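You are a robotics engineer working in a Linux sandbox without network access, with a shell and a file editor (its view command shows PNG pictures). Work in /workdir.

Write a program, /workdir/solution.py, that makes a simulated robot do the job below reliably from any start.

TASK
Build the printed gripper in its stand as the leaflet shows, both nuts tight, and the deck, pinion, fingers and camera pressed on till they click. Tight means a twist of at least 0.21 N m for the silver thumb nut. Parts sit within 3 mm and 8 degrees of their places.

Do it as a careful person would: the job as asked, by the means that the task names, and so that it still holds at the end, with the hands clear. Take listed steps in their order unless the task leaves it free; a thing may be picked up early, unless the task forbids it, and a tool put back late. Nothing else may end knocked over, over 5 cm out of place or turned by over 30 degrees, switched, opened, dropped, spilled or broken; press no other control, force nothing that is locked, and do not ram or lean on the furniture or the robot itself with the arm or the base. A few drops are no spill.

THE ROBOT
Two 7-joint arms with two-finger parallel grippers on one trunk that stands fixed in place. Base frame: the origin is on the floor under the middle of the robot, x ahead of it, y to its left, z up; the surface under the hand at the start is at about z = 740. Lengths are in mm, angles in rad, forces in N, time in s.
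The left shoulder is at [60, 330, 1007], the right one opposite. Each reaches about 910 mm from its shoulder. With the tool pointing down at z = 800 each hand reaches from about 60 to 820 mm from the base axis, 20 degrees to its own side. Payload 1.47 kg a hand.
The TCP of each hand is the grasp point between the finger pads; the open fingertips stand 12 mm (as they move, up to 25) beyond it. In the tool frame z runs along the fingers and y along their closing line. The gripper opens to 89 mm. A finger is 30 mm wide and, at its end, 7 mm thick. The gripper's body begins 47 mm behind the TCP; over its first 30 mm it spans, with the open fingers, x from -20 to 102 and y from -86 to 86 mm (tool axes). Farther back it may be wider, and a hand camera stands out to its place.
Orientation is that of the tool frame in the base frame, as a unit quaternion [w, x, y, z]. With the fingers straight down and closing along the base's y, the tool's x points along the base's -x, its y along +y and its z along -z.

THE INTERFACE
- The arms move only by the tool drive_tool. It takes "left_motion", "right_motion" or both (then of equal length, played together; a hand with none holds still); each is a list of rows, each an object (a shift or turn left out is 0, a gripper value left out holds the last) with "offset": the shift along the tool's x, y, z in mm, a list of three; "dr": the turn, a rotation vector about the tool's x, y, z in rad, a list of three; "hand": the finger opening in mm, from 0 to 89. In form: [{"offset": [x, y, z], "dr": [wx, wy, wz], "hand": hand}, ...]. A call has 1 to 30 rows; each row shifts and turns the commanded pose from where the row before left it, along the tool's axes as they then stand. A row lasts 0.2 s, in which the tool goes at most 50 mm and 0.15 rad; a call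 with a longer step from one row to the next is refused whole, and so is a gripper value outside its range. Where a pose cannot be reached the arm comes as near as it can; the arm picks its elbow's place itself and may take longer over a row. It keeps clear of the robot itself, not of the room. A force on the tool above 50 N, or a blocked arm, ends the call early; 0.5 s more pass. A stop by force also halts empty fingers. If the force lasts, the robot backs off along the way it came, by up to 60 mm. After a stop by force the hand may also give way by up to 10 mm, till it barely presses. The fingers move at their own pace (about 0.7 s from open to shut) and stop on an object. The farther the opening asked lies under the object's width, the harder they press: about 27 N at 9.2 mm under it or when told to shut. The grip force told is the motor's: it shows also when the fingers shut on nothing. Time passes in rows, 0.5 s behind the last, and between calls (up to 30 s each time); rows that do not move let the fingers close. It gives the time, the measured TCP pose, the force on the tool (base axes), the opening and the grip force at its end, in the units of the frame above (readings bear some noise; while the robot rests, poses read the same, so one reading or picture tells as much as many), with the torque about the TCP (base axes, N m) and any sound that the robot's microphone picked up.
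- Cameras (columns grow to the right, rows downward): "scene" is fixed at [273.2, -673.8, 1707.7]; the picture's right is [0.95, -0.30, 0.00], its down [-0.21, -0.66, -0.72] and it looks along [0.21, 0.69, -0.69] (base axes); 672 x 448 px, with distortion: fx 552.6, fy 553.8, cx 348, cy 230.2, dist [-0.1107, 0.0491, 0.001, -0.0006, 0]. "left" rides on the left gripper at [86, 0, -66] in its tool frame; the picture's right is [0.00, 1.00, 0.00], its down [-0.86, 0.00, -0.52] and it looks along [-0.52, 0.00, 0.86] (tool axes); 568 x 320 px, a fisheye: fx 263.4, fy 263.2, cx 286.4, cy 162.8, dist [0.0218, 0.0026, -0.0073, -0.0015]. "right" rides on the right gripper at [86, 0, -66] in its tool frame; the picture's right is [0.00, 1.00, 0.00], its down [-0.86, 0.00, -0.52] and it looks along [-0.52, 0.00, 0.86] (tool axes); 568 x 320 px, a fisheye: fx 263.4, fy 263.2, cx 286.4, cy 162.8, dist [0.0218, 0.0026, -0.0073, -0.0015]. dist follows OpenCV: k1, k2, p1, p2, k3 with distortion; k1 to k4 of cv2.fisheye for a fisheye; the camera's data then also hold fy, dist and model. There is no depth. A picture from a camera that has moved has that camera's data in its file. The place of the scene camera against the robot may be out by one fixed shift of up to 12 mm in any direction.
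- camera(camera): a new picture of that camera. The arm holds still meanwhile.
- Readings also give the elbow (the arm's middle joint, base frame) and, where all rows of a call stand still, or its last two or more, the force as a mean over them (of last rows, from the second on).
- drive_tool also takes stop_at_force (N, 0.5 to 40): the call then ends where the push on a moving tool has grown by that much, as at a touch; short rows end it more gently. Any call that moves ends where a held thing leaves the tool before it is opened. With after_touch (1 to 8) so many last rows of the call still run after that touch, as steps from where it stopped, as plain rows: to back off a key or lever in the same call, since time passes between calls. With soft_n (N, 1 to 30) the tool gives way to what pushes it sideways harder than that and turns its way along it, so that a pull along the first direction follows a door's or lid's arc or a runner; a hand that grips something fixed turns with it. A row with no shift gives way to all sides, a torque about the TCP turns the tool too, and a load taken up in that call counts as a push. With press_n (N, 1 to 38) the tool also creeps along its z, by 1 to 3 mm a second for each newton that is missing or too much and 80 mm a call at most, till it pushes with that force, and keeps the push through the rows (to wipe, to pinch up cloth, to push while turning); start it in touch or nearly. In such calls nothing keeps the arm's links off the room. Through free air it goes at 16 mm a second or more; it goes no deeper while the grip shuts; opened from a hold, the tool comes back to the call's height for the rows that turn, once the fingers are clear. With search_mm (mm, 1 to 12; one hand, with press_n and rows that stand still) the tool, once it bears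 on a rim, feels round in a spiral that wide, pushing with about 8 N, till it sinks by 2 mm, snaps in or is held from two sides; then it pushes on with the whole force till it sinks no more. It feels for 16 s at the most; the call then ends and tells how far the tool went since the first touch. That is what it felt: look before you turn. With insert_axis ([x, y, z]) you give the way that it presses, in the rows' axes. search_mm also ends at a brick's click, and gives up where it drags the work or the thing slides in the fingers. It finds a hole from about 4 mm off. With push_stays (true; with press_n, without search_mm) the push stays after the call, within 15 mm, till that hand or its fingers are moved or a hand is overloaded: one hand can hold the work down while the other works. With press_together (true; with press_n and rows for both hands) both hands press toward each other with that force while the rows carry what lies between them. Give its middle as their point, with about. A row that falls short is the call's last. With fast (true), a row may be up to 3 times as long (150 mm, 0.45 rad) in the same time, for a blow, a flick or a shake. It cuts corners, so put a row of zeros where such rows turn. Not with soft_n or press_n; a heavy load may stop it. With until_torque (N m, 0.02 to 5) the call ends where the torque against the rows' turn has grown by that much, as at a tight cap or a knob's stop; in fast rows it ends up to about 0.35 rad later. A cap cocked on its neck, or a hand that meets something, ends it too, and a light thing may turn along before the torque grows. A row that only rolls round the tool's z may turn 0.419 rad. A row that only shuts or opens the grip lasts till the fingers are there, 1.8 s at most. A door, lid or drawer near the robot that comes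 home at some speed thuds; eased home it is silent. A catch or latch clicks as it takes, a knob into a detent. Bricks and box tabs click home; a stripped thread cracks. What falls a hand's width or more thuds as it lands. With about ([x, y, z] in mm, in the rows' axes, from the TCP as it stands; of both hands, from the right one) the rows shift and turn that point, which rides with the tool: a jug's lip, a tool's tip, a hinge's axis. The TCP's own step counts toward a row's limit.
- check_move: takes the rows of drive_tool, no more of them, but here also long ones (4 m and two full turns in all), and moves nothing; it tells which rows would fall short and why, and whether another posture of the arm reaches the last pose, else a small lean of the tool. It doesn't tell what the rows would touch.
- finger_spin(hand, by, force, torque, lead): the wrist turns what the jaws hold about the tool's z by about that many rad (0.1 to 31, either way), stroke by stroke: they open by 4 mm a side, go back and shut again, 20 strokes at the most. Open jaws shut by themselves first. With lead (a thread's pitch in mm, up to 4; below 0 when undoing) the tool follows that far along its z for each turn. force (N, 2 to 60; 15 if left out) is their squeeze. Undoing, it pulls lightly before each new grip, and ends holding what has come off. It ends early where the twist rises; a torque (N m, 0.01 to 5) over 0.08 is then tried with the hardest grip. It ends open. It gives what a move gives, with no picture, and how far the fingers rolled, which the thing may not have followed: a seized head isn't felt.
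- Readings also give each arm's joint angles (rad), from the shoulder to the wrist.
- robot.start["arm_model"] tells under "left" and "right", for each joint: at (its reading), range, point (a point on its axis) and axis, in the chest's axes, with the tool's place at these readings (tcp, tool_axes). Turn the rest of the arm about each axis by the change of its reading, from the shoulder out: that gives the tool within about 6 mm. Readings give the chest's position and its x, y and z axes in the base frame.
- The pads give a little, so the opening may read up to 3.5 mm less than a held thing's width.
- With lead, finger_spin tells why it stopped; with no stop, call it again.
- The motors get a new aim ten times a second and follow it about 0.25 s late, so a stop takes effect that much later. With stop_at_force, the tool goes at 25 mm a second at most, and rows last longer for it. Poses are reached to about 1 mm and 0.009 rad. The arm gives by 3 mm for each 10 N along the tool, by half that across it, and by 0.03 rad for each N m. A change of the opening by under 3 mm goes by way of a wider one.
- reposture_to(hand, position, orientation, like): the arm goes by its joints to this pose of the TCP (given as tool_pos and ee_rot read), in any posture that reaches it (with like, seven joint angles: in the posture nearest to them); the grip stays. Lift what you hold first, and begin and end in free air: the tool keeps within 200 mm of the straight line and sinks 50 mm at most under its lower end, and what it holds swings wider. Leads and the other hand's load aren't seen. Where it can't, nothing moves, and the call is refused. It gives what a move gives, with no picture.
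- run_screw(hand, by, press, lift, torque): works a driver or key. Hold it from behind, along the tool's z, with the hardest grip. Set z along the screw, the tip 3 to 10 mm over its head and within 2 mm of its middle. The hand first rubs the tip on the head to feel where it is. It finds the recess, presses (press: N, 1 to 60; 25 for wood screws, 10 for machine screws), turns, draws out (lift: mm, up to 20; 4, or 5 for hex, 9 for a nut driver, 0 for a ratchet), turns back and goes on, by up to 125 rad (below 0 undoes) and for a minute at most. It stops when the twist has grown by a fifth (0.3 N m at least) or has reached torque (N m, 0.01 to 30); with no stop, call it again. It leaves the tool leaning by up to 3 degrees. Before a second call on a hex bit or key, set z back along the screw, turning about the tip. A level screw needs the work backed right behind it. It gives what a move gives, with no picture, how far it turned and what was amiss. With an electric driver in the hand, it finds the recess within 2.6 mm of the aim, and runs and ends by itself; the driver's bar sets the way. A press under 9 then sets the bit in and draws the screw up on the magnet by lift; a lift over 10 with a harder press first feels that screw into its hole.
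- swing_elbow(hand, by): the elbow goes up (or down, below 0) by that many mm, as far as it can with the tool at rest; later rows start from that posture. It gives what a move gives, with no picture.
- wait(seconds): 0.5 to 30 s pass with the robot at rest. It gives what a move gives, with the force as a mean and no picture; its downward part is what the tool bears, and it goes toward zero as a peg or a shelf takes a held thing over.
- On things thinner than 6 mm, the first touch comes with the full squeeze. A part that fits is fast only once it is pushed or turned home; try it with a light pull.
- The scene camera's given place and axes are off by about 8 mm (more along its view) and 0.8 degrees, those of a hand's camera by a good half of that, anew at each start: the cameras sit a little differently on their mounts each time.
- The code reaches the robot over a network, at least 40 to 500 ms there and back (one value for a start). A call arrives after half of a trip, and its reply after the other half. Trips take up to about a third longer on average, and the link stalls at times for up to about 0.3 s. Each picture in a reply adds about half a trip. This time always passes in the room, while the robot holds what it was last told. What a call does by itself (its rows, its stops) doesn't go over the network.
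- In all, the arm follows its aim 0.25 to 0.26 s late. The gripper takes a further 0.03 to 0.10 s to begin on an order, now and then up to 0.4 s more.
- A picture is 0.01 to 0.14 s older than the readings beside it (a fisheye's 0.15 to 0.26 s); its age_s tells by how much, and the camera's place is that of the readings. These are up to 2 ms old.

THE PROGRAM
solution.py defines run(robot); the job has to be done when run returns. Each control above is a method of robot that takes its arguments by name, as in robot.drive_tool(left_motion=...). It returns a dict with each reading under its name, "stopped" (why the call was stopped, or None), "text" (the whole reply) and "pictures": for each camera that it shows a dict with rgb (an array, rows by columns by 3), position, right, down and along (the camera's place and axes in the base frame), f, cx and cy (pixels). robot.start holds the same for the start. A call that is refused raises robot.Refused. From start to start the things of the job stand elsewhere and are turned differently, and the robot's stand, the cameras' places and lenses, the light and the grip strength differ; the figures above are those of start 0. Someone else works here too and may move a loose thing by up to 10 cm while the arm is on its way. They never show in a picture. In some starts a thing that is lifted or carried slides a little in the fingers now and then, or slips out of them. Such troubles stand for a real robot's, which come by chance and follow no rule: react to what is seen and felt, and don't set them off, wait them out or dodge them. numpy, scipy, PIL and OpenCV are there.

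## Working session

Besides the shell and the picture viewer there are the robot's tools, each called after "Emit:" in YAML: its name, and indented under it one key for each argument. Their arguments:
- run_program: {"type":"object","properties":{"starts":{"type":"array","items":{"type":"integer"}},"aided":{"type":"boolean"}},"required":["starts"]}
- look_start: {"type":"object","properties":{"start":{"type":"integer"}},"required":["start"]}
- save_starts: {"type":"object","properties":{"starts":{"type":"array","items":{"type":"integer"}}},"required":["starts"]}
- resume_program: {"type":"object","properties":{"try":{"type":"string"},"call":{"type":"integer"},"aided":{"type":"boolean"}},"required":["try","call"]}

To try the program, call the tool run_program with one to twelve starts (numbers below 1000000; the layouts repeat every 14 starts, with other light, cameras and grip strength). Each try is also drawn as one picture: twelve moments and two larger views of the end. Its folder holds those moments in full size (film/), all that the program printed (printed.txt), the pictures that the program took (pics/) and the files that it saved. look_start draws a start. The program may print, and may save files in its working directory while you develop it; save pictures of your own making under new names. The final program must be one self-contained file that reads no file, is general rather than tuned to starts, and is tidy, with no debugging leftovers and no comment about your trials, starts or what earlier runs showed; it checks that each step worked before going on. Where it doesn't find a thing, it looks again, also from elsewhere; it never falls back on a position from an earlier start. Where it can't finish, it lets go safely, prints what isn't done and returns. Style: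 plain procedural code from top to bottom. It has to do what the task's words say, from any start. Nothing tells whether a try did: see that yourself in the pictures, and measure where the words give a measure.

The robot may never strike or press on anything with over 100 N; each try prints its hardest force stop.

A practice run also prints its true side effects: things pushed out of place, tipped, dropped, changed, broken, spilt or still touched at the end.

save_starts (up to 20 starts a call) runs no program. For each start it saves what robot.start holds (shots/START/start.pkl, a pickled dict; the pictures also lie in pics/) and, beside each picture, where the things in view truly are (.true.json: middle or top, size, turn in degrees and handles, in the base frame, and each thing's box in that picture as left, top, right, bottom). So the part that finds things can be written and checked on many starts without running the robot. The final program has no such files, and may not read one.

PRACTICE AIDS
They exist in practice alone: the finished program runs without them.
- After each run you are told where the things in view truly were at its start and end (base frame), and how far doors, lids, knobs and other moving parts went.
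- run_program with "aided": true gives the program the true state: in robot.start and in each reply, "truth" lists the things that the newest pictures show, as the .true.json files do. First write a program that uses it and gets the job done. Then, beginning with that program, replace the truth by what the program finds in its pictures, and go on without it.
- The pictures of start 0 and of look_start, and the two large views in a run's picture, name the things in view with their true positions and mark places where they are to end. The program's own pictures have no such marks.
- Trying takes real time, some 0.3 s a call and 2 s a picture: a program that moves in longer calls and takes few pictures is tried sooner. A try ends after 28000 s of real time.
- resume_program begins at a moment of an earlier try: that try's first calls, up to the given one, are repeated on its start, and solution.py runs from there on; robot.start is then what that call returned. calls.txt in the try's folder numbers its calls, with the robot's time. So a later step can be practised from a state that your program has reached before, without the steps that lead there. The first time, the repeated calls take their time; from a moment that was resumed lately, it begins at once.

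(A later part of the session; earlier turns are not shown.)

Emit:
run_program:
  starts: [114,115,116,117,118,119,120,121,122,123]

```text
start 114: the program ran to its end; ended at 1350 s after 563 calls; force stops 0; side effects: none; picture: runs/032_start114/film.png
truly, at the start (base frame, mm): motor case middle [400.0, 363.0, 764.0], turned -155.0 degrees; stepper motor middle [700.0, 533.0, 770.0], turned 150.0 degrees; deck cover middle [747.0, 135.0, 756.0], turned -91.0 degrees; camera mast middle [662.0, 83.0, 773.0], turned -81.0 degrees; driver board middle [444.0, 200.0, 746.0], turned -33.0 degrees; toothed rack middle [551.0, 475.0, 759.0], turned 65.0 degrees; rubber tip middle [436.0, 90.0, 752.0], turned -156.0 degrees; toothed rack middle [593.0, 382.0, 759.0], turned -137.0 degrees; rubber tip middle [330.0, 122.0, 752.0], turned -60.0 degrees; slide deck middle [734.0, 398.0, 755.0], turned -38.0 degrees; pinion middle [537.0, 176.0, 751.0], turned 17.0 degrees; wrist camera middle [645.0, -34.0, 753.0], turned -174.0 degrees; gripper finger middle [370.0, -18.0, 769.0], turned 2.0 degrees; silver thumb nut middle [475.0, 138.0, 751.0], turned 88.0 degrees; gripper finger middle [832.0, -85.0, 769.0], turned 171.0 degrees; silver thumb nut middle [589.0, 75.0, 751.0], turned -130.0 degrees
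truly, at the end (base frame, mm): deck cover middle [605.0, 241.0, 811.0], turned 90.0 degrees; camera mast middle [566.0, 240.0, 823.0], turned 1.0 degrees; driver board middle [641.0, 240.0, 813.0], turned -90.0 degrees; rubber tip middle [602.0, 222.0, 868.0], turned 89.0 degrees; rubber tip middle [607.0, 259.0, 868.0], turned -89.0 degrees; slide deck middle [602.0, 240.0, 805.0], turned -90.0 degrees; pinion middle [605.0, 240.0, 807.0], turned 150.0 degrees; wrist camera middle [566.0, 240.0, 856.0], turned -140.0 degrees; gripper finger middle [612.0, 214.0, 847.0], turned -91.0 degrees; silver thumb nut middle [604.0, 314.0, 825.0], turned 93.0 degrees; gripper finger middle [597.0, 267.0, 847.0], turned 91.0 degrees; silver thumb nut middle [605.0, 166.0, 825.0], turned -105.0 degrees; brown mailer left front ear middle [486.0, -384.0, 741.0], turned to -0.0 degrees (shut 90.0, open 0.0); brown mailer front wall middle [485.0, -500.0, 741.0], turned to 0.0 degrees (shut 90.0, open 0.0); brown mailer left outer wall middle [575.0, -375.0, 741.0], turned to -0.0 degrees (shut 90.0, open 0.0); brown mailer left wall top middle [575.0, -340.0, 741.0], turned to 0.0 degrees (shut 90.0, open 0.0)
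truly, parts that move: brown mailer left front ear turns from 90 (shut) to 0 (open) degrees: -0 at the start, -0 to -0 on the way, -0 at the end; brown mailer front wall turns from 90 (shut) to 0 (open) degrees: 0 at the start, 0 to 0 on the way, 0 at the end; brown mailer left outer wall turns from 90 (shut) to 0 (open) degrees: -0 at the start, -0 to -0 on the way, -0 at the end; brown mailer left wall top turns from 90 (shut) to 0 (open) degrees: 0 at the start, 0 to 0 on the way, 0 at the end
The gripper is built.

start 115: the program ran to its end; ended at 1292 s after 618 calls; force stops 0; side effects: none; picture: runs/032_start115/film.png
truly, at the start (base frame, mm): motor case middle [478.0, -11.0, 764.0], turned -84.0 degrees; stepper motor middle [599.0, -37.0, 770.0], turned -49.0 degrees; deck cover middle [782.0, 93.0, 756.0], turned -90.0 degrees; camera mast middle [761.0, -113.0, 773.0], turned -112.0 degrees; driver board middle [677.0, -9.0, 746.0], turned 172.0 degrees; toothed rack middle [503.0, 385.0, 759.0], turned -58.0 degrees; rubber tip middle [526.0, 82.0, 752.0], turned 95.0 degrees; toothed rack middle [396.0, 202.0, 759.0], turned 173.0 degrees; rubber tip middle [698.0, 89.0, 752.0], turned 5.0 degrees; slide deck middle [733.0, 333.0, 755.0], turned -112.0 degrees; pinion middle [438.0, 339.0, 751.0], turned 173.0 degrees; wrist camera middle [763.0, -239.0, 753.0], turned -26.0 degrees; gripper finger middle [626.0, -117.0, 769.0], turned -153.0 degrees; silver thumb nut middle [468.0, 179.0, 751.0], turned -130.0 degrees; gripper finger middle [492.0, 286.0, 769.0], turned 176.0 degrees; silver thumb nut middle [664.0, -183.0, 751.0], turned -66.0 degrees
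truly, at the end (base frame, mm): motor case middle [605.0, 140.0, 772.0], turned -91.0 degrees; deck cover middle [605.0, 140.0, 811.0], turned -91.0 degrees; camera mast middle [567.0, 140.0, 823.0], turned -91.0 degrees; driver board middle [641.0, 139.0, 813.0], turned -90.0 degrees; rubber tip middle [603.0, 121.0, 868.0], turned -88.0 degrees; rubber tip middle [607.0, 158.0, 868.0], turned -91.0 degrees; slide deck middle [603.0, 140.0, 805.0], turned -90.0 degrees; pinion middle [605.0, 140.0, 807.0], turned -90.0 degrees; wrist camera middle [567.0, 140.0, 856.0], turned -29.0 degrees; gripper finger middle [598.0, 166.0, 847.0], turned 89.0 degrees; silver thumb nut middle [605.0, 66.0, 825.0], turned -125.0 degrees; gripper finger middle [613.0, 113.0, 847.0], turned -88.0 degrees; silver thumb nut middle [606.0, 214.0, 825.0], turned -97.0 degrees; brown mailer left front ear middle [486.0, -484.0, 741.0], turned to -0.0 degrees (shut 90.0, open 0.0); address label middle [576.0, -285.0, 815.0], turned -90.0 degrees; brown mailer left inner wall middle [575.0, -406.0, 741.0], turned to 0.0 degrees (shut 90.0, open 0.0)
truly, parts that move: brown mailer left front ear turns from 90 (shut) to 0 (open) degrees: -0 at the start, -0 to -0 on the way, -0 at the end; brown mailer left inner wall turns from 90 (shut) to 0 (open) degrees: 0 at the start, 0 to 0 on the way, 0 at the end
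The gripper is built.

start 116: the program ran to its end; ended at 1410 s after 687 calls; force stops 0; side effects: none; picture: runs/032_start116/film.png
truly, at the start (base frame, mm): motor case middle [480.0, 154.0, 764.0], turned 152.0 degrees; stepper motor middle [485.0, 417.0, 770.0], turned 14.0 degrees; deck cover middle [753.0, 86.0, 756.0], turned -93.0 degrees; camera mast middle [662.0, -67.0, 773.0], turned -83.0 degrees; driver board middle [778.0, -51.0, 746.0], turned 2.0 degrees; toothed rack middle [420.0, 244.0, 759.0], turned 100.0 degrees; rubber tip middle [730.0, -149.0, 752.0], turned 117.0 degrees; toothed rack middle [591.0, 23.0, 759.0], turned 56.0 degrees; rubber tip middle [661.0, -175.0, 752.0], turned 175.0 degrees; slide deck middle [602.0, 321.0, 755.0], turned 68.0 degrees; pinion middle [733.0, 342.0, 751.0], turned -23.0 degrees; wrist camera middle [650.0, 52.0, 753.0], turned -137.0 degrees; gripper finger middle [574.0, -61.0, 769.0], turned 27.0 degrees; silver thumb nut middle [736.0, 210.0, 751.0], turned 177.0 degrees; gripper finger middle [480.0, -99.0, 769.0], turned 80.0 degrees; silver thumb nut middle [483.0, 18.0, 751.0], turned 96.0 degrees
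truly, at the end (base frame, mm): motor case middle [605.0, 140.0, 772.0], turned -90.0 degrees; deck cover middle [605.0, 140.0, 811.0], turned 90.0 degrees; camera mast middle [568.0, 140.0, 823.0], turned -1.0 degrees; driver board middle [642.0, 139.0, 813.0], turned -90.0 degrees; rubber tip middle [603.0, 121.0, 868.0], turned 93.0 degrees; rubber tip middle [608.0, 159.0, 868.0], turned 91.0 degrees; slide deck middle [603.0, 140.0, 805.0], turned -90.0 degrees; pinion middle [606.0, 140.0, 807.0], turned 89.0 degrees; wrist camera middle [568.0, 140.0, 856.0], turned -102.0 degrees; gripper finger middle [614.0, 113.0, 847.0], turned -90.0 degrees; silver thumb nut middle [605.0, 214.0, 825.0], turned -119.0 degrees; gripper finger middle [598.0, 166.0, 847.0], turned 91.0 degrees; silver thumb nut middle [605.0, 66.0, 825.0], turned 100.0 degrees; brown mailer left front ear middle [486.0, -484.0, 741.0], turned to -0.0 degrees (shut 90.0, open 0.0); address label middle [576.0, -285.0, 815.0], turned -90.0 degrees; brown mailer left inner wall middle [575.0, -406.0, 741.0], turned to 0.0 degrees (shut 90.0, open 0.0)
truly, parts that move: brown mailer left front ear turns from 90 (shut) to 0 (open) degrees: -0 at the start, -0 to -0 on the way, -0 at the end; brown mailer left inner wall turns from 90 (shut) to 0 (open) degrees: 0 at the start, 0 to 0 on the way, 0 at the end
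pinion: the pinion slipped out of the fingers
The gripper is built.

start 117: the program ran to its end; ended at 1353 s after 688 calls; force stops 0; side effects: none; picture: runs/032_start117/film.png
truly, at the start (base frame, mm): motor case middle [461.0, 176.0, 764.0], turned 109.0 degrees; stepper motor middle [469.0, -3.0, 770.0], turned -90.0 degrees; deck cover middle [789.0, 106.0, 756.0], turned -95.0 degrees; camera mast middle [797.0, -132.0, 773.0], turned -81.0 degrees; driver board middle [621.0, 278.0, 746.0], turned -58.0 degrees; toothed rack middle [399.0, 356.0, 759.0], turned 25.0 degrees; rubber tip middle [715.0, -43.0, 752.0], turned 55.0 degrees; toothed rack middle [555.0, 41.0, 759.0], turned -160.0 degrees; rubber tip middle [693.0, -131.0, 752.0], turned 133.0 degrees; slide deck middle [745.0, 355.0, 755.0], turned -78.0 degrees; pinion middle [587.0, 412.0, 751.0], turned 144.0 degrees; wrist camera middle [694.0, 178.0, 753.0], turned -84.0 degrees; gripper finger middle [397.0, 164.0, 769.0], turned -179.0 degrees; silver thumb nut middle [721.0, 43.0, 751.0], turned -178.0 degrees; gripper finger middle [431.0, 90.0, 769.0], turned -56.0 degrees; silver thumb nut middle [628.0, 9.0, 751.0], turned -15.0 degrees
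truly, at the end (base frame, mm): motor case middle [605.0, 140.0, 772.0], turned -90.0 degrees; deck cover middle [605.0, 140.0, 811.0], turned -90.0 degrees; camera mast middle [567.0, 140.0, 823.0], turned -90.0 degrees; driver board middle [641.0, 140.0, 813.0], turned -90.0 degrees; rubber tip middle [603.0, 122.0, 868.0], turned 91.0 degrees; rubber tip middle [607.0, 160.0, 868.0], turned -92.0 degrees; slide deck middle [603.0, 140.0, 805.0], turned -90.0 degrees; pinion middle [605.0, 140.0, 807.0], turned -62.0 degrees; wrist camera middle [567.0, 140.0, 856.0], turned -80.0 degrees; gripper finger middle [597.0, 168.0, 847.0], turned 88.0 degrees; silver thumb nut middle [606.0, 214.0, 825.0], turned -146.0 degrees; gripper finger middle [613.0, 114.0, 847.0], turned -91.0 degrees; silver thumb nut middle [605.0, 66.0, 825.0], turned 9.0 degrees; brown mailer left front ear middle [486.0, -484.0, 741.0], turned to -0.0 degrees (shut 90.0, open 0.0); address label middle [576.0, -285.0, 815.0], turned -90.0 degrees; brown mailer left inner wall middle [575.0, -406.0, 741.0], turned to 0.0 degrees (shut 90.0, open 0.0)
truly, parts that move: brown mailer left front ear turns from 90 (shut) to 0 (open) degrees: -0 at the start, -0 to -0 on the way, -0 at the end; brown mailer left inner wall turns from 90 (shut) to 0 (open) degrees: 0 at the start, 0 to 0 on the way, 0 at the end
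case: the fingers did not get hold of the board
The gripper is built.

start 118: the program ran to its end; ended at 1599 s after 756 calls; force stops 0; side effects: none; picture: runs/032_start118/film.png
truly, at the start (base frame, mm): motor case middle [391.0, 235.0, 764.0], turned -72.0 degrees; stepper motor middle [644.0, 313.0, 770.0], turned 17.0 degrees; deck cover middle [779.0, 110.0, 756.0], turned -89.0 degrees; camera mast middle [680.0, -163.0, 773.0], turned -70.0 degrees; driver board middle [422.0, -63.0, 746.0], turned -56.0 degrees; toothed rack middle [539.0, 349.0, 759.0], turned 126.0 degrees; rubber tip middle [361.0, -63.0, 752.0], turned 179.0 degrees; toothed rack middle [714.0, 61.0, 759.0], turned 66.0 degrees; rubber tip middle [526.0, -14.0, 752.0], turned -88.0 degrees; slide deck middle [758.0, 370.0, 755.0], turned 113.0 degrees; pinion middle [449.0, 134.0, 751.0], turned -59.0 degrees; wrist camera middle [494.0, -118.0, 753.0], turned -5.0 degrees; gripper finger middle [576.0, -4.0, 769.0], turned 121.0 degrees; silver thumb nut middle [547.0, -100.0, 751.0], turned 139.0 degrees; gripper finger middle [373.0, 2.0, 769.0], turned -148.0 degrees; silver thumb nut middle [508.0, 211.0, 751.0], turned 98.0 degrees
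truly, at the end (base frame, mm): motor case middle [605.0, 140.0, 772.0], turned -90.0 degrees; stepper motor middle [605.0, 140.0, 783.0], turned 179.0 degrees; deck cover middle [522.0, -21.0, 762.0], turned -19.0 degrees; camera mast middle [680.0, -163.0, 773.0], turned -70.0 degrees; driver board middle [422.0, -61.0, 746.0], turned -56.0 degrees; toothed rack middle [588.0, 148.0, 815.0], turned 90.0 degrees; rubber tip middle [361.0, -63.0, 752.0], turned 179.0 degrees; toothed rack middle [622.0, 131.0, 815.0], turned -90.0 degrees; rubber tip middle [527.0, -10.0, 752.0], turned -87.0 degrees; slide deck middle [603.0, 140.0, 805.0], turned -90.0 degrees; pinion middle [605.0, 140.0, 807.0], turned -146.0 degrees; wrist camera middle [494.0, -118.0, 753.0], turned -5.0 degrees; gripper finger middle [576.0, -4.0, 769.0], turned 121.0 degrees; silver thumb nut middle [540.0, -89.0, 751.0], turned 148.0 degrees; gripper finger middle [373.0, 2.0, 769.0], turned -148.0 degrees; silver thumb nut middle [508.0, 211.0, 751.0], turned 98.0 degrees
truly, parts that move: brown mailer left front ear turns from 90 (shut) to 0 (open) degrees: -0 at the start, -0 to -0 on the way, -0 at the end
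deck: the deck slipped out of the fingers
cover: the cover slipped out of the fingers
cover: the cover is not as it was
cover: the cover is not as it was
cover: the cover is not as it was
cover: the cover is not as it was
cover: the cover is not as it was
cover: the cover is not as it was
Stopped: the cover could not be put in.
Not done: cover, right nut, left nut, right finger, left finger, right tip, left tip, board, mast, camera.

start 119: the program ran to its end; ended at 1164 s after 582 calls; force stops 0; side effects: none; picture: runs/032_start119/film.png
truly, at the start (base frame, mm): motor case middle [598.0, 29.0, 764.0], turned -136.0 degrees; stepper motor middle [513.0, 297.0, 770.0], turned -52.0 degrees; deck cover middle [784.0, 88.0, 756.0], turned -87.0 degrees; camera mast middle [759.0, -163.0, 773.0], turned -70.0 degrees; driver board middle [520.0, -178.0, 746.0], turned -119.0 degrees; toothed rack middle [389.0, 303.0, 759.0], turned -155.0 degrees; rubber tip middle [666.0, 65.0, 752.0], turned 142.0 degrees; toothed rack middle [402.0, 106.0, 759.0], turned 174.0 degrees; rubber tip middle [466.0, -77.0, 752.0], turned -12.0 degrees; slide deck middle [660.0, 318.0, 755.0], turned 178.0 degrees; pinion middle [542.0, 200.0, 751.0], turned 127.0 degrees; wrist camera middle [612.0, -65.0, 753.0], turned 21.0 degrees; gripper finger middle [484.0, 103.0, 769.0], turned -30.0 degrees; silver thumb nut middle [655.0, -143.0, 751.0], turned -21.0 degrees; gripper finger middle [693.0, 139.0, 769.0], turned -108.0 degrees; silver thumb nut middle [507.0, -20.0, 751.0], turned 130.0 degrees
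truly, at the end (base frame, mm): deck cover middle [605.0, 140.0, 811.0], turned 90.0 degrees; camera mast middle [567.0, 140.0, 823.0], turned -90.0 degrees; driver board middle [642.0, 140.0, 813.0], turned -90.0 degrees; rubber tip middle [603.0, 120.0, 868.0], turned -91.0 degrees; toothed rack middle [621.0, 130.0, 815.0], turned -91.0 degrees; rubber tip middle [608.0, 159.0, 868.0], turned 88.0 degrees; slide deck middle [603.0, 140.0, 805.0], turned -90.0 degrees; pinion middle [605.0, 140.0, 807.0], turned -32.0 degrees; wrist camera middle [567.0, 140.0, 856.0], turned 52.0 degrees; gripper finger middle [613.0, 112.0, 847.0], turned -91.0 degrees; silver thumb nut middle [606.0, 214.0, 825.0], turned -50.0 degrees; gripper finger middle [597.0, 166.0, 847.0], turned 90.0 degrees; silver thumb nut middle [605.0, 66.0, 825.0], turned 158.0 degrees; brown mailer left front ear middle [486.0, -484.0, 741.0], turned to -0.0 degrees (shut 90.0, open 0.0); address label middle [576.0, -285.0, 815.0], turned -90.0 degrees; brown mailer left inner wall middle [575.0, -406.0, 741.0], turned to 0.0 degrees (shut 90.0, open 0.0)
truly, parts that move: brown mailer left front ear turns from 90 (shut) to 0 (open) degrees: -0 at the start, -0 to -0 on the way, -0 at the end; brown mailer left inner wall turns from 90 (shut) to 0 (open) degrees: 0 at the start, 0 to 0 on the way, 0 at the end
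The gripper is built.

start 120: the program ran to its end; ended at 1457 s after 685 calls; force stops 0; side effects: none; picture: runs/032_start120/film.png
truly, at the start (base frame, mm): motor case middle [525.0, 357.0, 764.0], turned -149.0 degrees; stepper motor middle [530.0, 289.0, 770.0], turned -9.0 degrees; deck cover middle [784.0, 215.0, 756.0], turned -91.0 degrees; camera mast middle [712.0, -78.0, 773.0], turned -115.0 degrees; driver board middle [734.0, 71.0, 746.0], turned 40.0 degrees; toothed rack middle [455.0, 448.0, 759.0], turned 12.0 degrees; rubber tip middle [701.0, 240.0, 752.0], turned 61.0 degrees; toothed rack middle [601.0, 383.0, 759.0], turned -122.0 degrees; rubber tip middle [339.0, 109.0, 752.0], turned 118.0 degrees; slide deck middle [753.0, 411.0, 755.0], turned -102.0 degrees; pinion middle [658.0, 549.0, 751.0], turned -118.0 degrees; wrist camera middle [706.0, 170.0, 753.0], turned -90.0 degrees; gripper finger middle [424.0, 214.0, 769.0], turned 176.0 degrees; silver thumb nut middle [531.0, -66.0, 751.0], turned -85.0 degrees; gripper finger middle [612.0, 85.0, 769.0], turned 75.0 degrees; silver thumb nut middle [615.0, 135.0, 751.0], turned 0.0 degrees
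truly, at the end (base frame, mm): motor case middle [605.0, 240.0, 772.0], turned -90.0 degrees; deck cover middle [606.0, 240.0, 811.0], turned -90.0 degrees; camera mast middle [568.0, 239.0, 823.0], turned -91.0 degrees; driver board middle [641.0, 240.0, 813.0], turned -90.0 degrees; rubber tip middle [603.0, 221.0, 868.0], turned 88.0 degrees; rubber tip middle [608.0, 260.0, 868.0], turned -90.0 degrees; slide deck middle [603.0, 240.0, 805.0], turned -90.0 degrees; pinion middle [606.0, 240.0, 807.0], turned -1.0 degrees; wrist camera middle [568.0, 239.0, 856.0], turned -56.0 degrees; gripper finger middle [598.0, 267.0, 847.0], turned 90.0 degrees; silver thumb nut middle [605.0, 314.0, 825.0], turned -54.0 degrees; gripper finger middle [613.0, 213.0, 847.0], turned -90.0 degrees; silver thumb nut middle [606.0, 166.0, 825.0], turned 34.0 degrees; brown mailer left front ear middle [486.0, -384.0, 741.0], turned to -0.0 degrees (shut 90.0, open 0.0); brown mailer front wall middle [485.0, -500.0, 741.0], turned to 0.0 degrees (shut 90.0, open 0.0); brown mailer left outer wall middle [575.0, -375.0, 741.0], turned to -0.0 degrees (shut 90.0, open 0.0)
truly, parts that move: brown mailer left front ear turns from 90 (shut) to 0 (open) degrees: -0 at the start, -0 to -0 on the way, -0 at the end; brown mailer front wall turns from 90 (shut) to 0 (open) degrees: 0 at the start, 0 to 0 on the way, 0 at the end; brown mailer left outer wall turns from 90 (shut) to 0 (open) degrees: -0 at the start, -0 to -0 on the way, -0 at the end
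The gripper is built.

start 121: the program ran to its end; ended at 1377 s after 601 calls; force stops 0; side effects: none; picture: runs/032_start121/film.png
truly, at the start (base frame, mm): motor case middle [562.0, 345.0, 764.0], turned 14.0 degrees; stepper motor middle [396.0, 30.0, 770.0], turned 8.0 degrees; deck cover middle [766.0, 210.0, 756.0], turned -94.0 degrees; camera mast middle [756.0, -121.0, 773.0], turned -76.0 degrees; driver board middle [652.0, 256.0, 746.0], turned 123.0 degrees; toothed rack middle [501.0, 378.0, 759.0], turned -81.0 degrees; rubber tip middle [507.0, 246.0, 752.0], turned 6.0 degrees; toothed rack middle [431.0, 270.0, 759.0], turned 142.0 degrees; rubber tip middle [505.0, 78.0, 752.0], turned 93.0 degrees; slide deck middle [726.0, 434.0, 755.0], turned 19.0 degrees; pinion middle [427.0, 197.0, 751.0], turned -146.0 degrees; wrist camera middle [688.0, 156.0, 753.0], turned 61.0 degrees; gripper finger middle [781.0, -221.0, 769.0], turned 14.0 degrees; silver thumb nut middle [439.0, 105.0, 751.0], turned -126.0 degrees; gripper finger middle [324.0, 67.0, 769.0], turned -144.0 degrees; silver thumb nut middle [518.0, 167.0, 751.0], turned 57.0 degrees
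truly, at the end (base frame, mm): deck cover middle [604.0, 140.0, 811.0], turned 89.0 degrees; camera mast middle [567.0, 141.0, 823.0], turned -91.0 degrees; driver board middle [641.0, 140.0, 813.0], turned -91.0 degrees; rubber tip middle [607.0, 161.0, 868.0], turned 90.0 degrees; rubber tip middle [602.0, 122.0, 868.0], turned -91.0 degrees; slide deck middle [602.0, 140.0, 805.0], turned -91.0 degrees; pinion middle [605.0, 141.0, 807.0], turned 117.0 degrees; wrist camera middle [567.0, 141.0, 856.0], turned 66.0 degrees; gripper finger middle [597.0, 169.0, 847.0], turned 90.0 degrees; silver thumb nut middle [606.0, 214.0, 825.0], turned 34.0 degrees; gripper finger middle [612.0, 114.0, 847.0], turned -91.0 degrees; silver thumb nut middle [603.0, 66.0, 825.0], turned 66.0 degrees; brown mailer left front ear middle [486.0, -484.0, 741.0], turned to -0.0 degrees (shut 90.0, open 0.0); address label middle [576.0, -285.0, 815.0], turned -90.0 degrees; brown mailer left inner wall middle [575.0, -406.0, 741.0], turned to 0.0 degrees (shut 90.0, open 0.0); brown mailer front wall middle [485.0, -600.0, 741.0], turned to 0.0 degrees (shut 90.0, open 0.0)
truly, parts that move: brown mailer left front ear turns from 90 (shut) to 0 (open) degrees: -0 at the start, -0 to -0 on the way, -0 at the end; brown mailer left inner wall turns from 90 (shut) to 0 (open) degrees: 0 at the start, 0 to 0 on the way, 0 at the end; brown mailer front wall turns from 90 (shut) to 0 (open) degrees: 0 at the start, 0 to 0 on the way, 0 at the end
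The gripper is built.

start 122: the program ran to its end; ended at 1355 s after 721 calls; force stops 0; side effects: none; picture: runs/032_start122/film.png
truly, at the start (base frame, mm): motor case middle [541.0, 462.0, 764.0], turned -28.0 degrees; stepper motor middle [653.0, 350.0, 770.0], turned 150.0 degrees; deck cover middle [750.0, 199.0, 756.0], turned -74.0 degrees; camera mast middle [690.0, -62.0, 773.0], turned -85.0 degrees; driver board middle [624.0, -60.0, 746.0], turned -74.0 degrees; toothed rack middle [385.0, 202.0, 759.0], turned -32.0 degrees; rubber tip middle [625.0, 17.0, 752.0], turned -145.0 degrees; toothed rack middle [506.0, 224.0, 759.0], turned 173.0 degrees; rubber tip middle [390.0, 125.0, 752.0], turned 83.0 degrees; slide deck middle [748.0, 430.0, 755.0], turned -89.0 degrees; pinion middle [554.0, 537.0, 751.0], turned 78.0 degrees; wrist camera middle [549.0, 147.0, 753.0], turned -33.0 degrees; gripper finger middle [773.0, 59.0, 769.0], turned -170.0 degrees; silver thumb nut middle [562.0, 24.0, 751.0], turned -87.0 degrees; gripper finger middle [441.0, -26.0, 769.0], turned 131.0 degrees; silver thumb nut middle [803.0, -42.0, 751.0], turned -24.0 degrees
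truly, at the end (base frame, mm): deck cover middle [605.0, 240.0, 811.0], turned -90.0 degrees; camera mast middle [567.0, 240.0, 823.0], turned -87.0 degrees; driver board middle [641.0, 240.0, 813.0], turned -89.0 degrees; rubber tip middle [603.0, 222.0, 868.0], turned -92.0 degrees; rubber tip middle [607.0, 260.0, 868.0], turned -89.0 degrees; slide deck middle [602.0, 240.0, 805.0], turned -89.0 degrees; pinion middle [605.0, 241.0, 807.0], turned 180.0 degrees; wrist camera middle [567.0, 240.0, 856.0], turned 62.0 degrees; gripper finger middle [597.0, 268.0, 847.0], turned 92.0 degrees; silver thumb nut middle [606.0, 166.0, 825.0], turned -61.0 degrees; gripper finger middle [613.0, 214.0, 847.0], turned -90.0 degrees; silver thumb nut middle [604.0, 314.0, 825.0], turned -24.0 degrees; brown mailer left front ear middle [486.0, -384.0, 741.0], turned to -0.0 degrees (shut 90.0, open 0.0); brown mailer front wall middle [485.0, -500.0, 741.0], turned to 0.0 degrees (shut 90.0, open 0.0); brown mailer left outer wall middle [575.0, -375.0, 741.0], turned to -0.0 degrees (shut 90.0, open 0.0); brown mailer left wall top middle [575.0, -340.0, 741.0], turned to 0.0 degrees (shut 90.0, open 0.0)
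truly, parts that move: brown mailer left front ear turns from 90 (shut) to 0 (open) degrees: -0 at the start, -0 to -0 on the way, -0 at the end; brown mailer front wall turns from 90 (shut) to 0 (open) degrees: 0 at the start, 0 to 0 on the way, 0 at the end; brown mailer left outer wall turns from 90 (shut) to 0 (open) degrees: -0 at the start, -0 to -0 on the way, -0 at the end; brown mailer left wall top turns from 90 (shut) to 0 (open) degrees: 0 at the start, 0 to 0 on the way, 0 at the end
cover: the fingers did not get hold of the cover
camera: the fingers did not get hold of the camera
The gripper is built.

start 123: the program ran to its end; ended at 1319 s after 653 calls; force stops 0; side effects: none; picture: runs/032_start123/film.png
truly, at the start (base frame, mm): motor case middle [546.0, 182.0, 764.0], turned 97.0 degrees; stepper motor middle [638.0, 251.0, 770.0], turned 158.0 degrees; deck cover middle [799.0, 101.0, 756.0], turned -106.0 degrees; camera mast middle [835.0, -139.0, 773.0], turned -106.0 degrees; driver board middle [435.0, 10.0, 746.0], turned 133.0 degrees; toothed rack middle [389.0, 416.0, 759.0], turned 178.0 degrees; rubber tip middle [555.0, 110.0, 752.0], turned 176.0 degrees; toothed rack middle [652.0, 30.0, 759.0], turned 24.0 degrees; rubber tip middle [601.0, -26.0, 752.0], turned 21.0 degrees; slide deck middle [780.0, 296.0, 755.0], turned 83.0 degrees; pinion middle [682.0, 381.0, 751.0], turned -91.0 degrees; wrist camera middle [570.0, -160.0, 753.0], turned -110.0 degrees; gripper finger middle [749.0, -131.0, 769.0], turned 59.0 degrees; silver thumb nut middle [717.0, 21.0, 751.0], turned 162.0 degrees; gripper finger middle [542.0, 18.0, 769.0], turned 68.0 degrees; silver thumb nut middle [647.0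, -130.0, 751.0], turned 113.0 degrees
truly, at the end (base frame, mm): deck cover middle [656.0, 141.0, 811.0], turned 90.0 degrees; camera mast middle [618.0, 140.0, 823.0], turned -90.0 degrees; driver board middle [691.0, 140.0, 813.0], turned -90.0 degrees; rubber tip middle [653.0, 121.0, 868.0], turned 91.0 degrees; rubber tip middle [658.0, 158.0, 868.0], turned 89.0 degrees; slide deck middle [653.0, 140.0, 805.0], turned -90.0 degrees; pinion middle [655.0, 140.0, 807.0], turned -120.0 degrees; wrist camera middle [618.0, 140.0, 856.0], turned -55.0 degrees; gripper finger middle [648.0, 167.0, 847.0], turned 89.0 degrees; silver thumb nut middle [655.0, 66.0, 825.0], turned 164.0 degrees; gripper finger middle [663.0, 113.0, 847.0], turned -90.0 degrees; silver thumb nut middle [656.0, 214.0, 825.0], turned 90.0 degrees; brown mailer left front ear middle [536.0, -484.0, 741.0], turned to -0.0 degrees (shut 90.0, open 0.0); address label middle [626.0, -285.0, 815.0], turned -90.0 degrees; brown mailer front wall middle [535.0, -600.0, 741.0], turned to 0.0 degrees (shut 90.0, open 0.0); brown mailer left inner wall middle [625.0, -406.0, 741.0], turned to 0.0 degrees (shut 90.0, open 0.0)
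truly, parts that move: brown mailer left front ear turns from 90 (shut) to 0 (open) degrees: -0 at the start, -0 to -0 on the way, -0 at the end; brown mailer front wall turns from 90 (shut) to 0 (open) degrees: 0 at the start, 0 to 0 on the way, 0 at the end; brown mailer left inner wall turns from 90 (shut) to 0 (open) degrees: 0 at the start, 0 to 0 on the way, 0 at the end
The gripper is built.
```

```bash
cd /workdir && cmp solution.py tmp/final_032.py && echo same && wc -l solution.py && ls runs | tail -12 && tail -40 runs/032_start118/printed.txt
```

```text
same
2111 solution.py
031_start56
031_start57
032_start114
032_start115
032_start116
032_start117
032_start118
032_start119
032_start120
032_start121
032_start122
032_start123
deck: the deck slipped out of the fingers
cover: the cover slipped out of the fingers
cover: the cover is not as it was
cover: the cover is not as it was
cover: the cover is not as it was
cover: the cover is not as it was
cover: the cover is not as it was
cover: the cover is not as it was
Stopped: the cover could not be put in.
Not done: cover, right nut, left nut, right finger, left finger, right tip, left tip, board, mast, camera.
```

View /workdir/runs/032_start118/film.png

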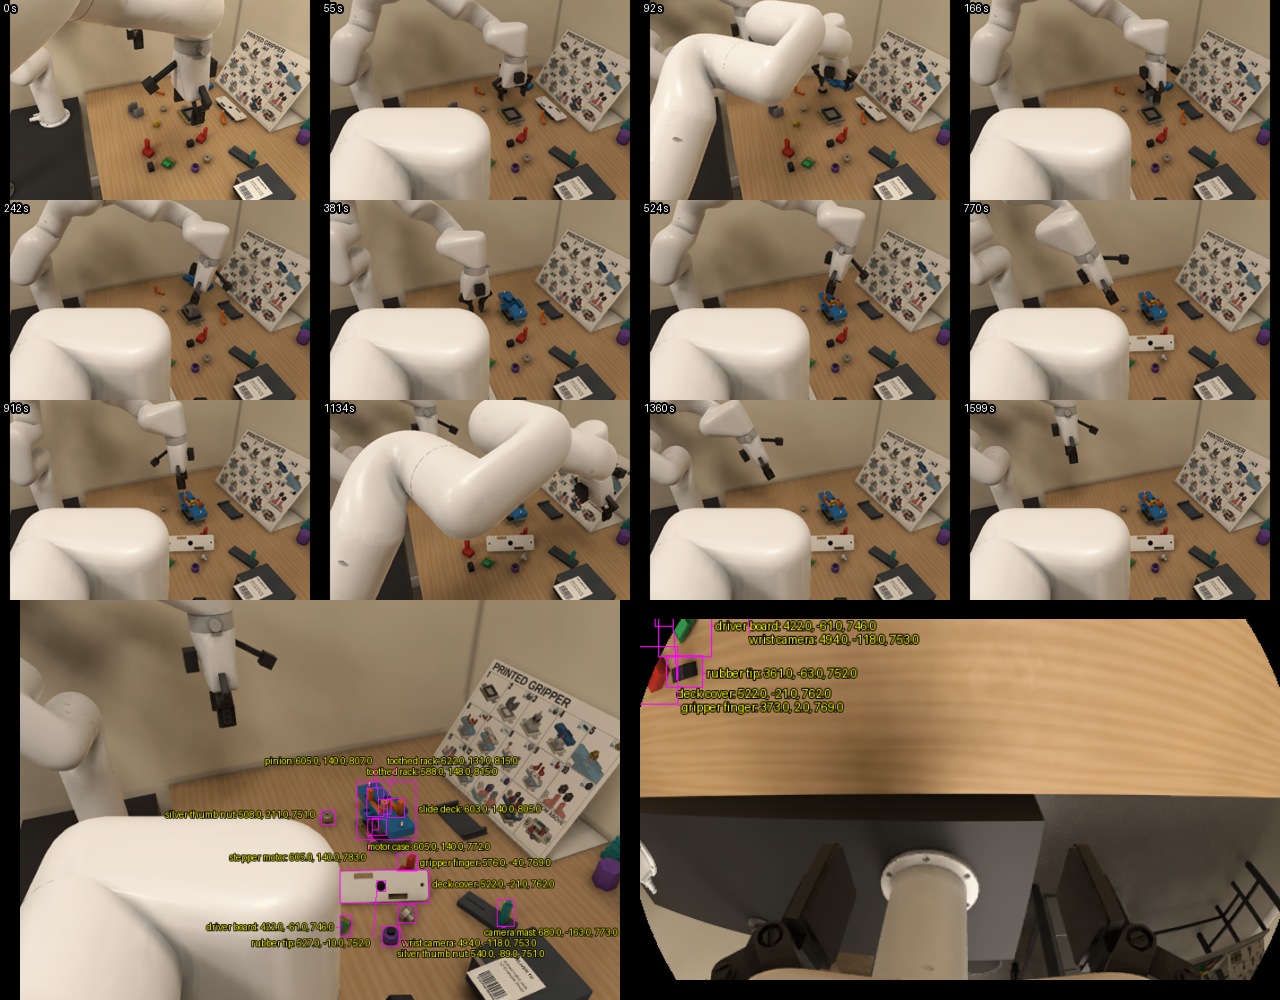

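View /workdir/runs/032_start114/film.png

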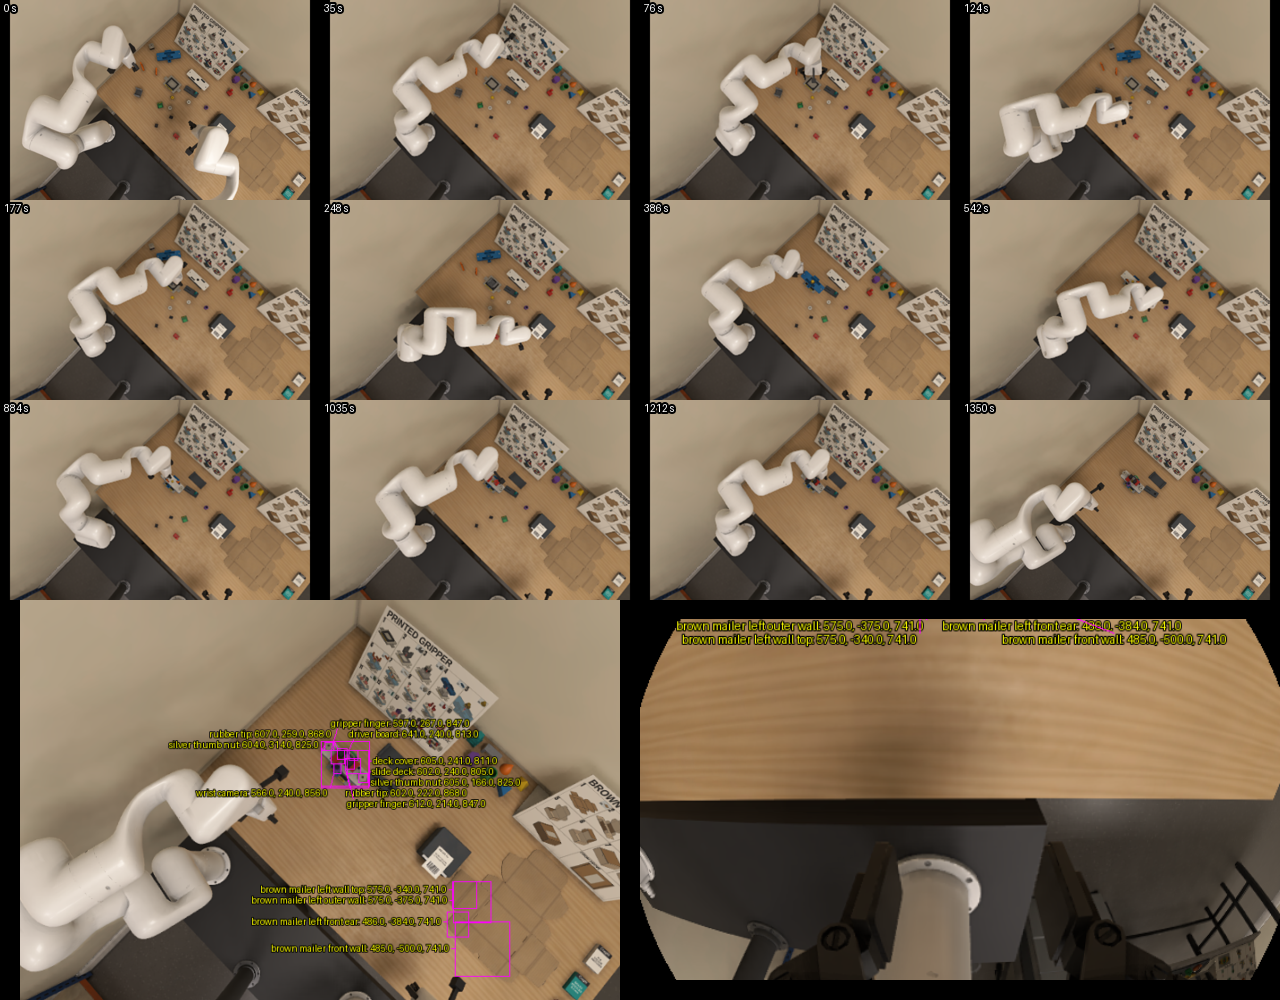

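```bash
cd /workdir && for s in 114 115 116 117 118 119 120 121 122 123; do echo "== $s"; cat runs/032_start$s/printed.txt; done; python3 -m py_compile solution.py && echo compiles; grep -nE "open\(|np\.load|imread|pickle|truth" solution.py
```

```text
== 114
The gripper is built.
== 115
The gripper is built.
== 116
pinion: the pinion slipped out of the fingers
The gripper is built.
== 117
case: the fingers did not get hold of the board
The gripper is built.
== 118
deck: the deck slipped out of the fingers
cover: the cover slipped out of the fingers
cover: the cover is not as it was
cover: the cover is not as it was
cover: the cover is not as it was
cover: the cover is not as it was
cover: the cover is not as it was
cover: the cover is not as it was
Stopped: the cover could not be put in.
Not done: cover, right nut, left nut, right finger, left finger, right tip, left tip, board, mast, camera.
== 119
The gripper is built.
== 120
The gripper is built.
== 121
The gripper is built.
== 122
cover: the fingers did not get hold of the cover
camera: the fingers did not get hold of the camera
The gripper is built.
== 123
The gripper is built.
compiles
```

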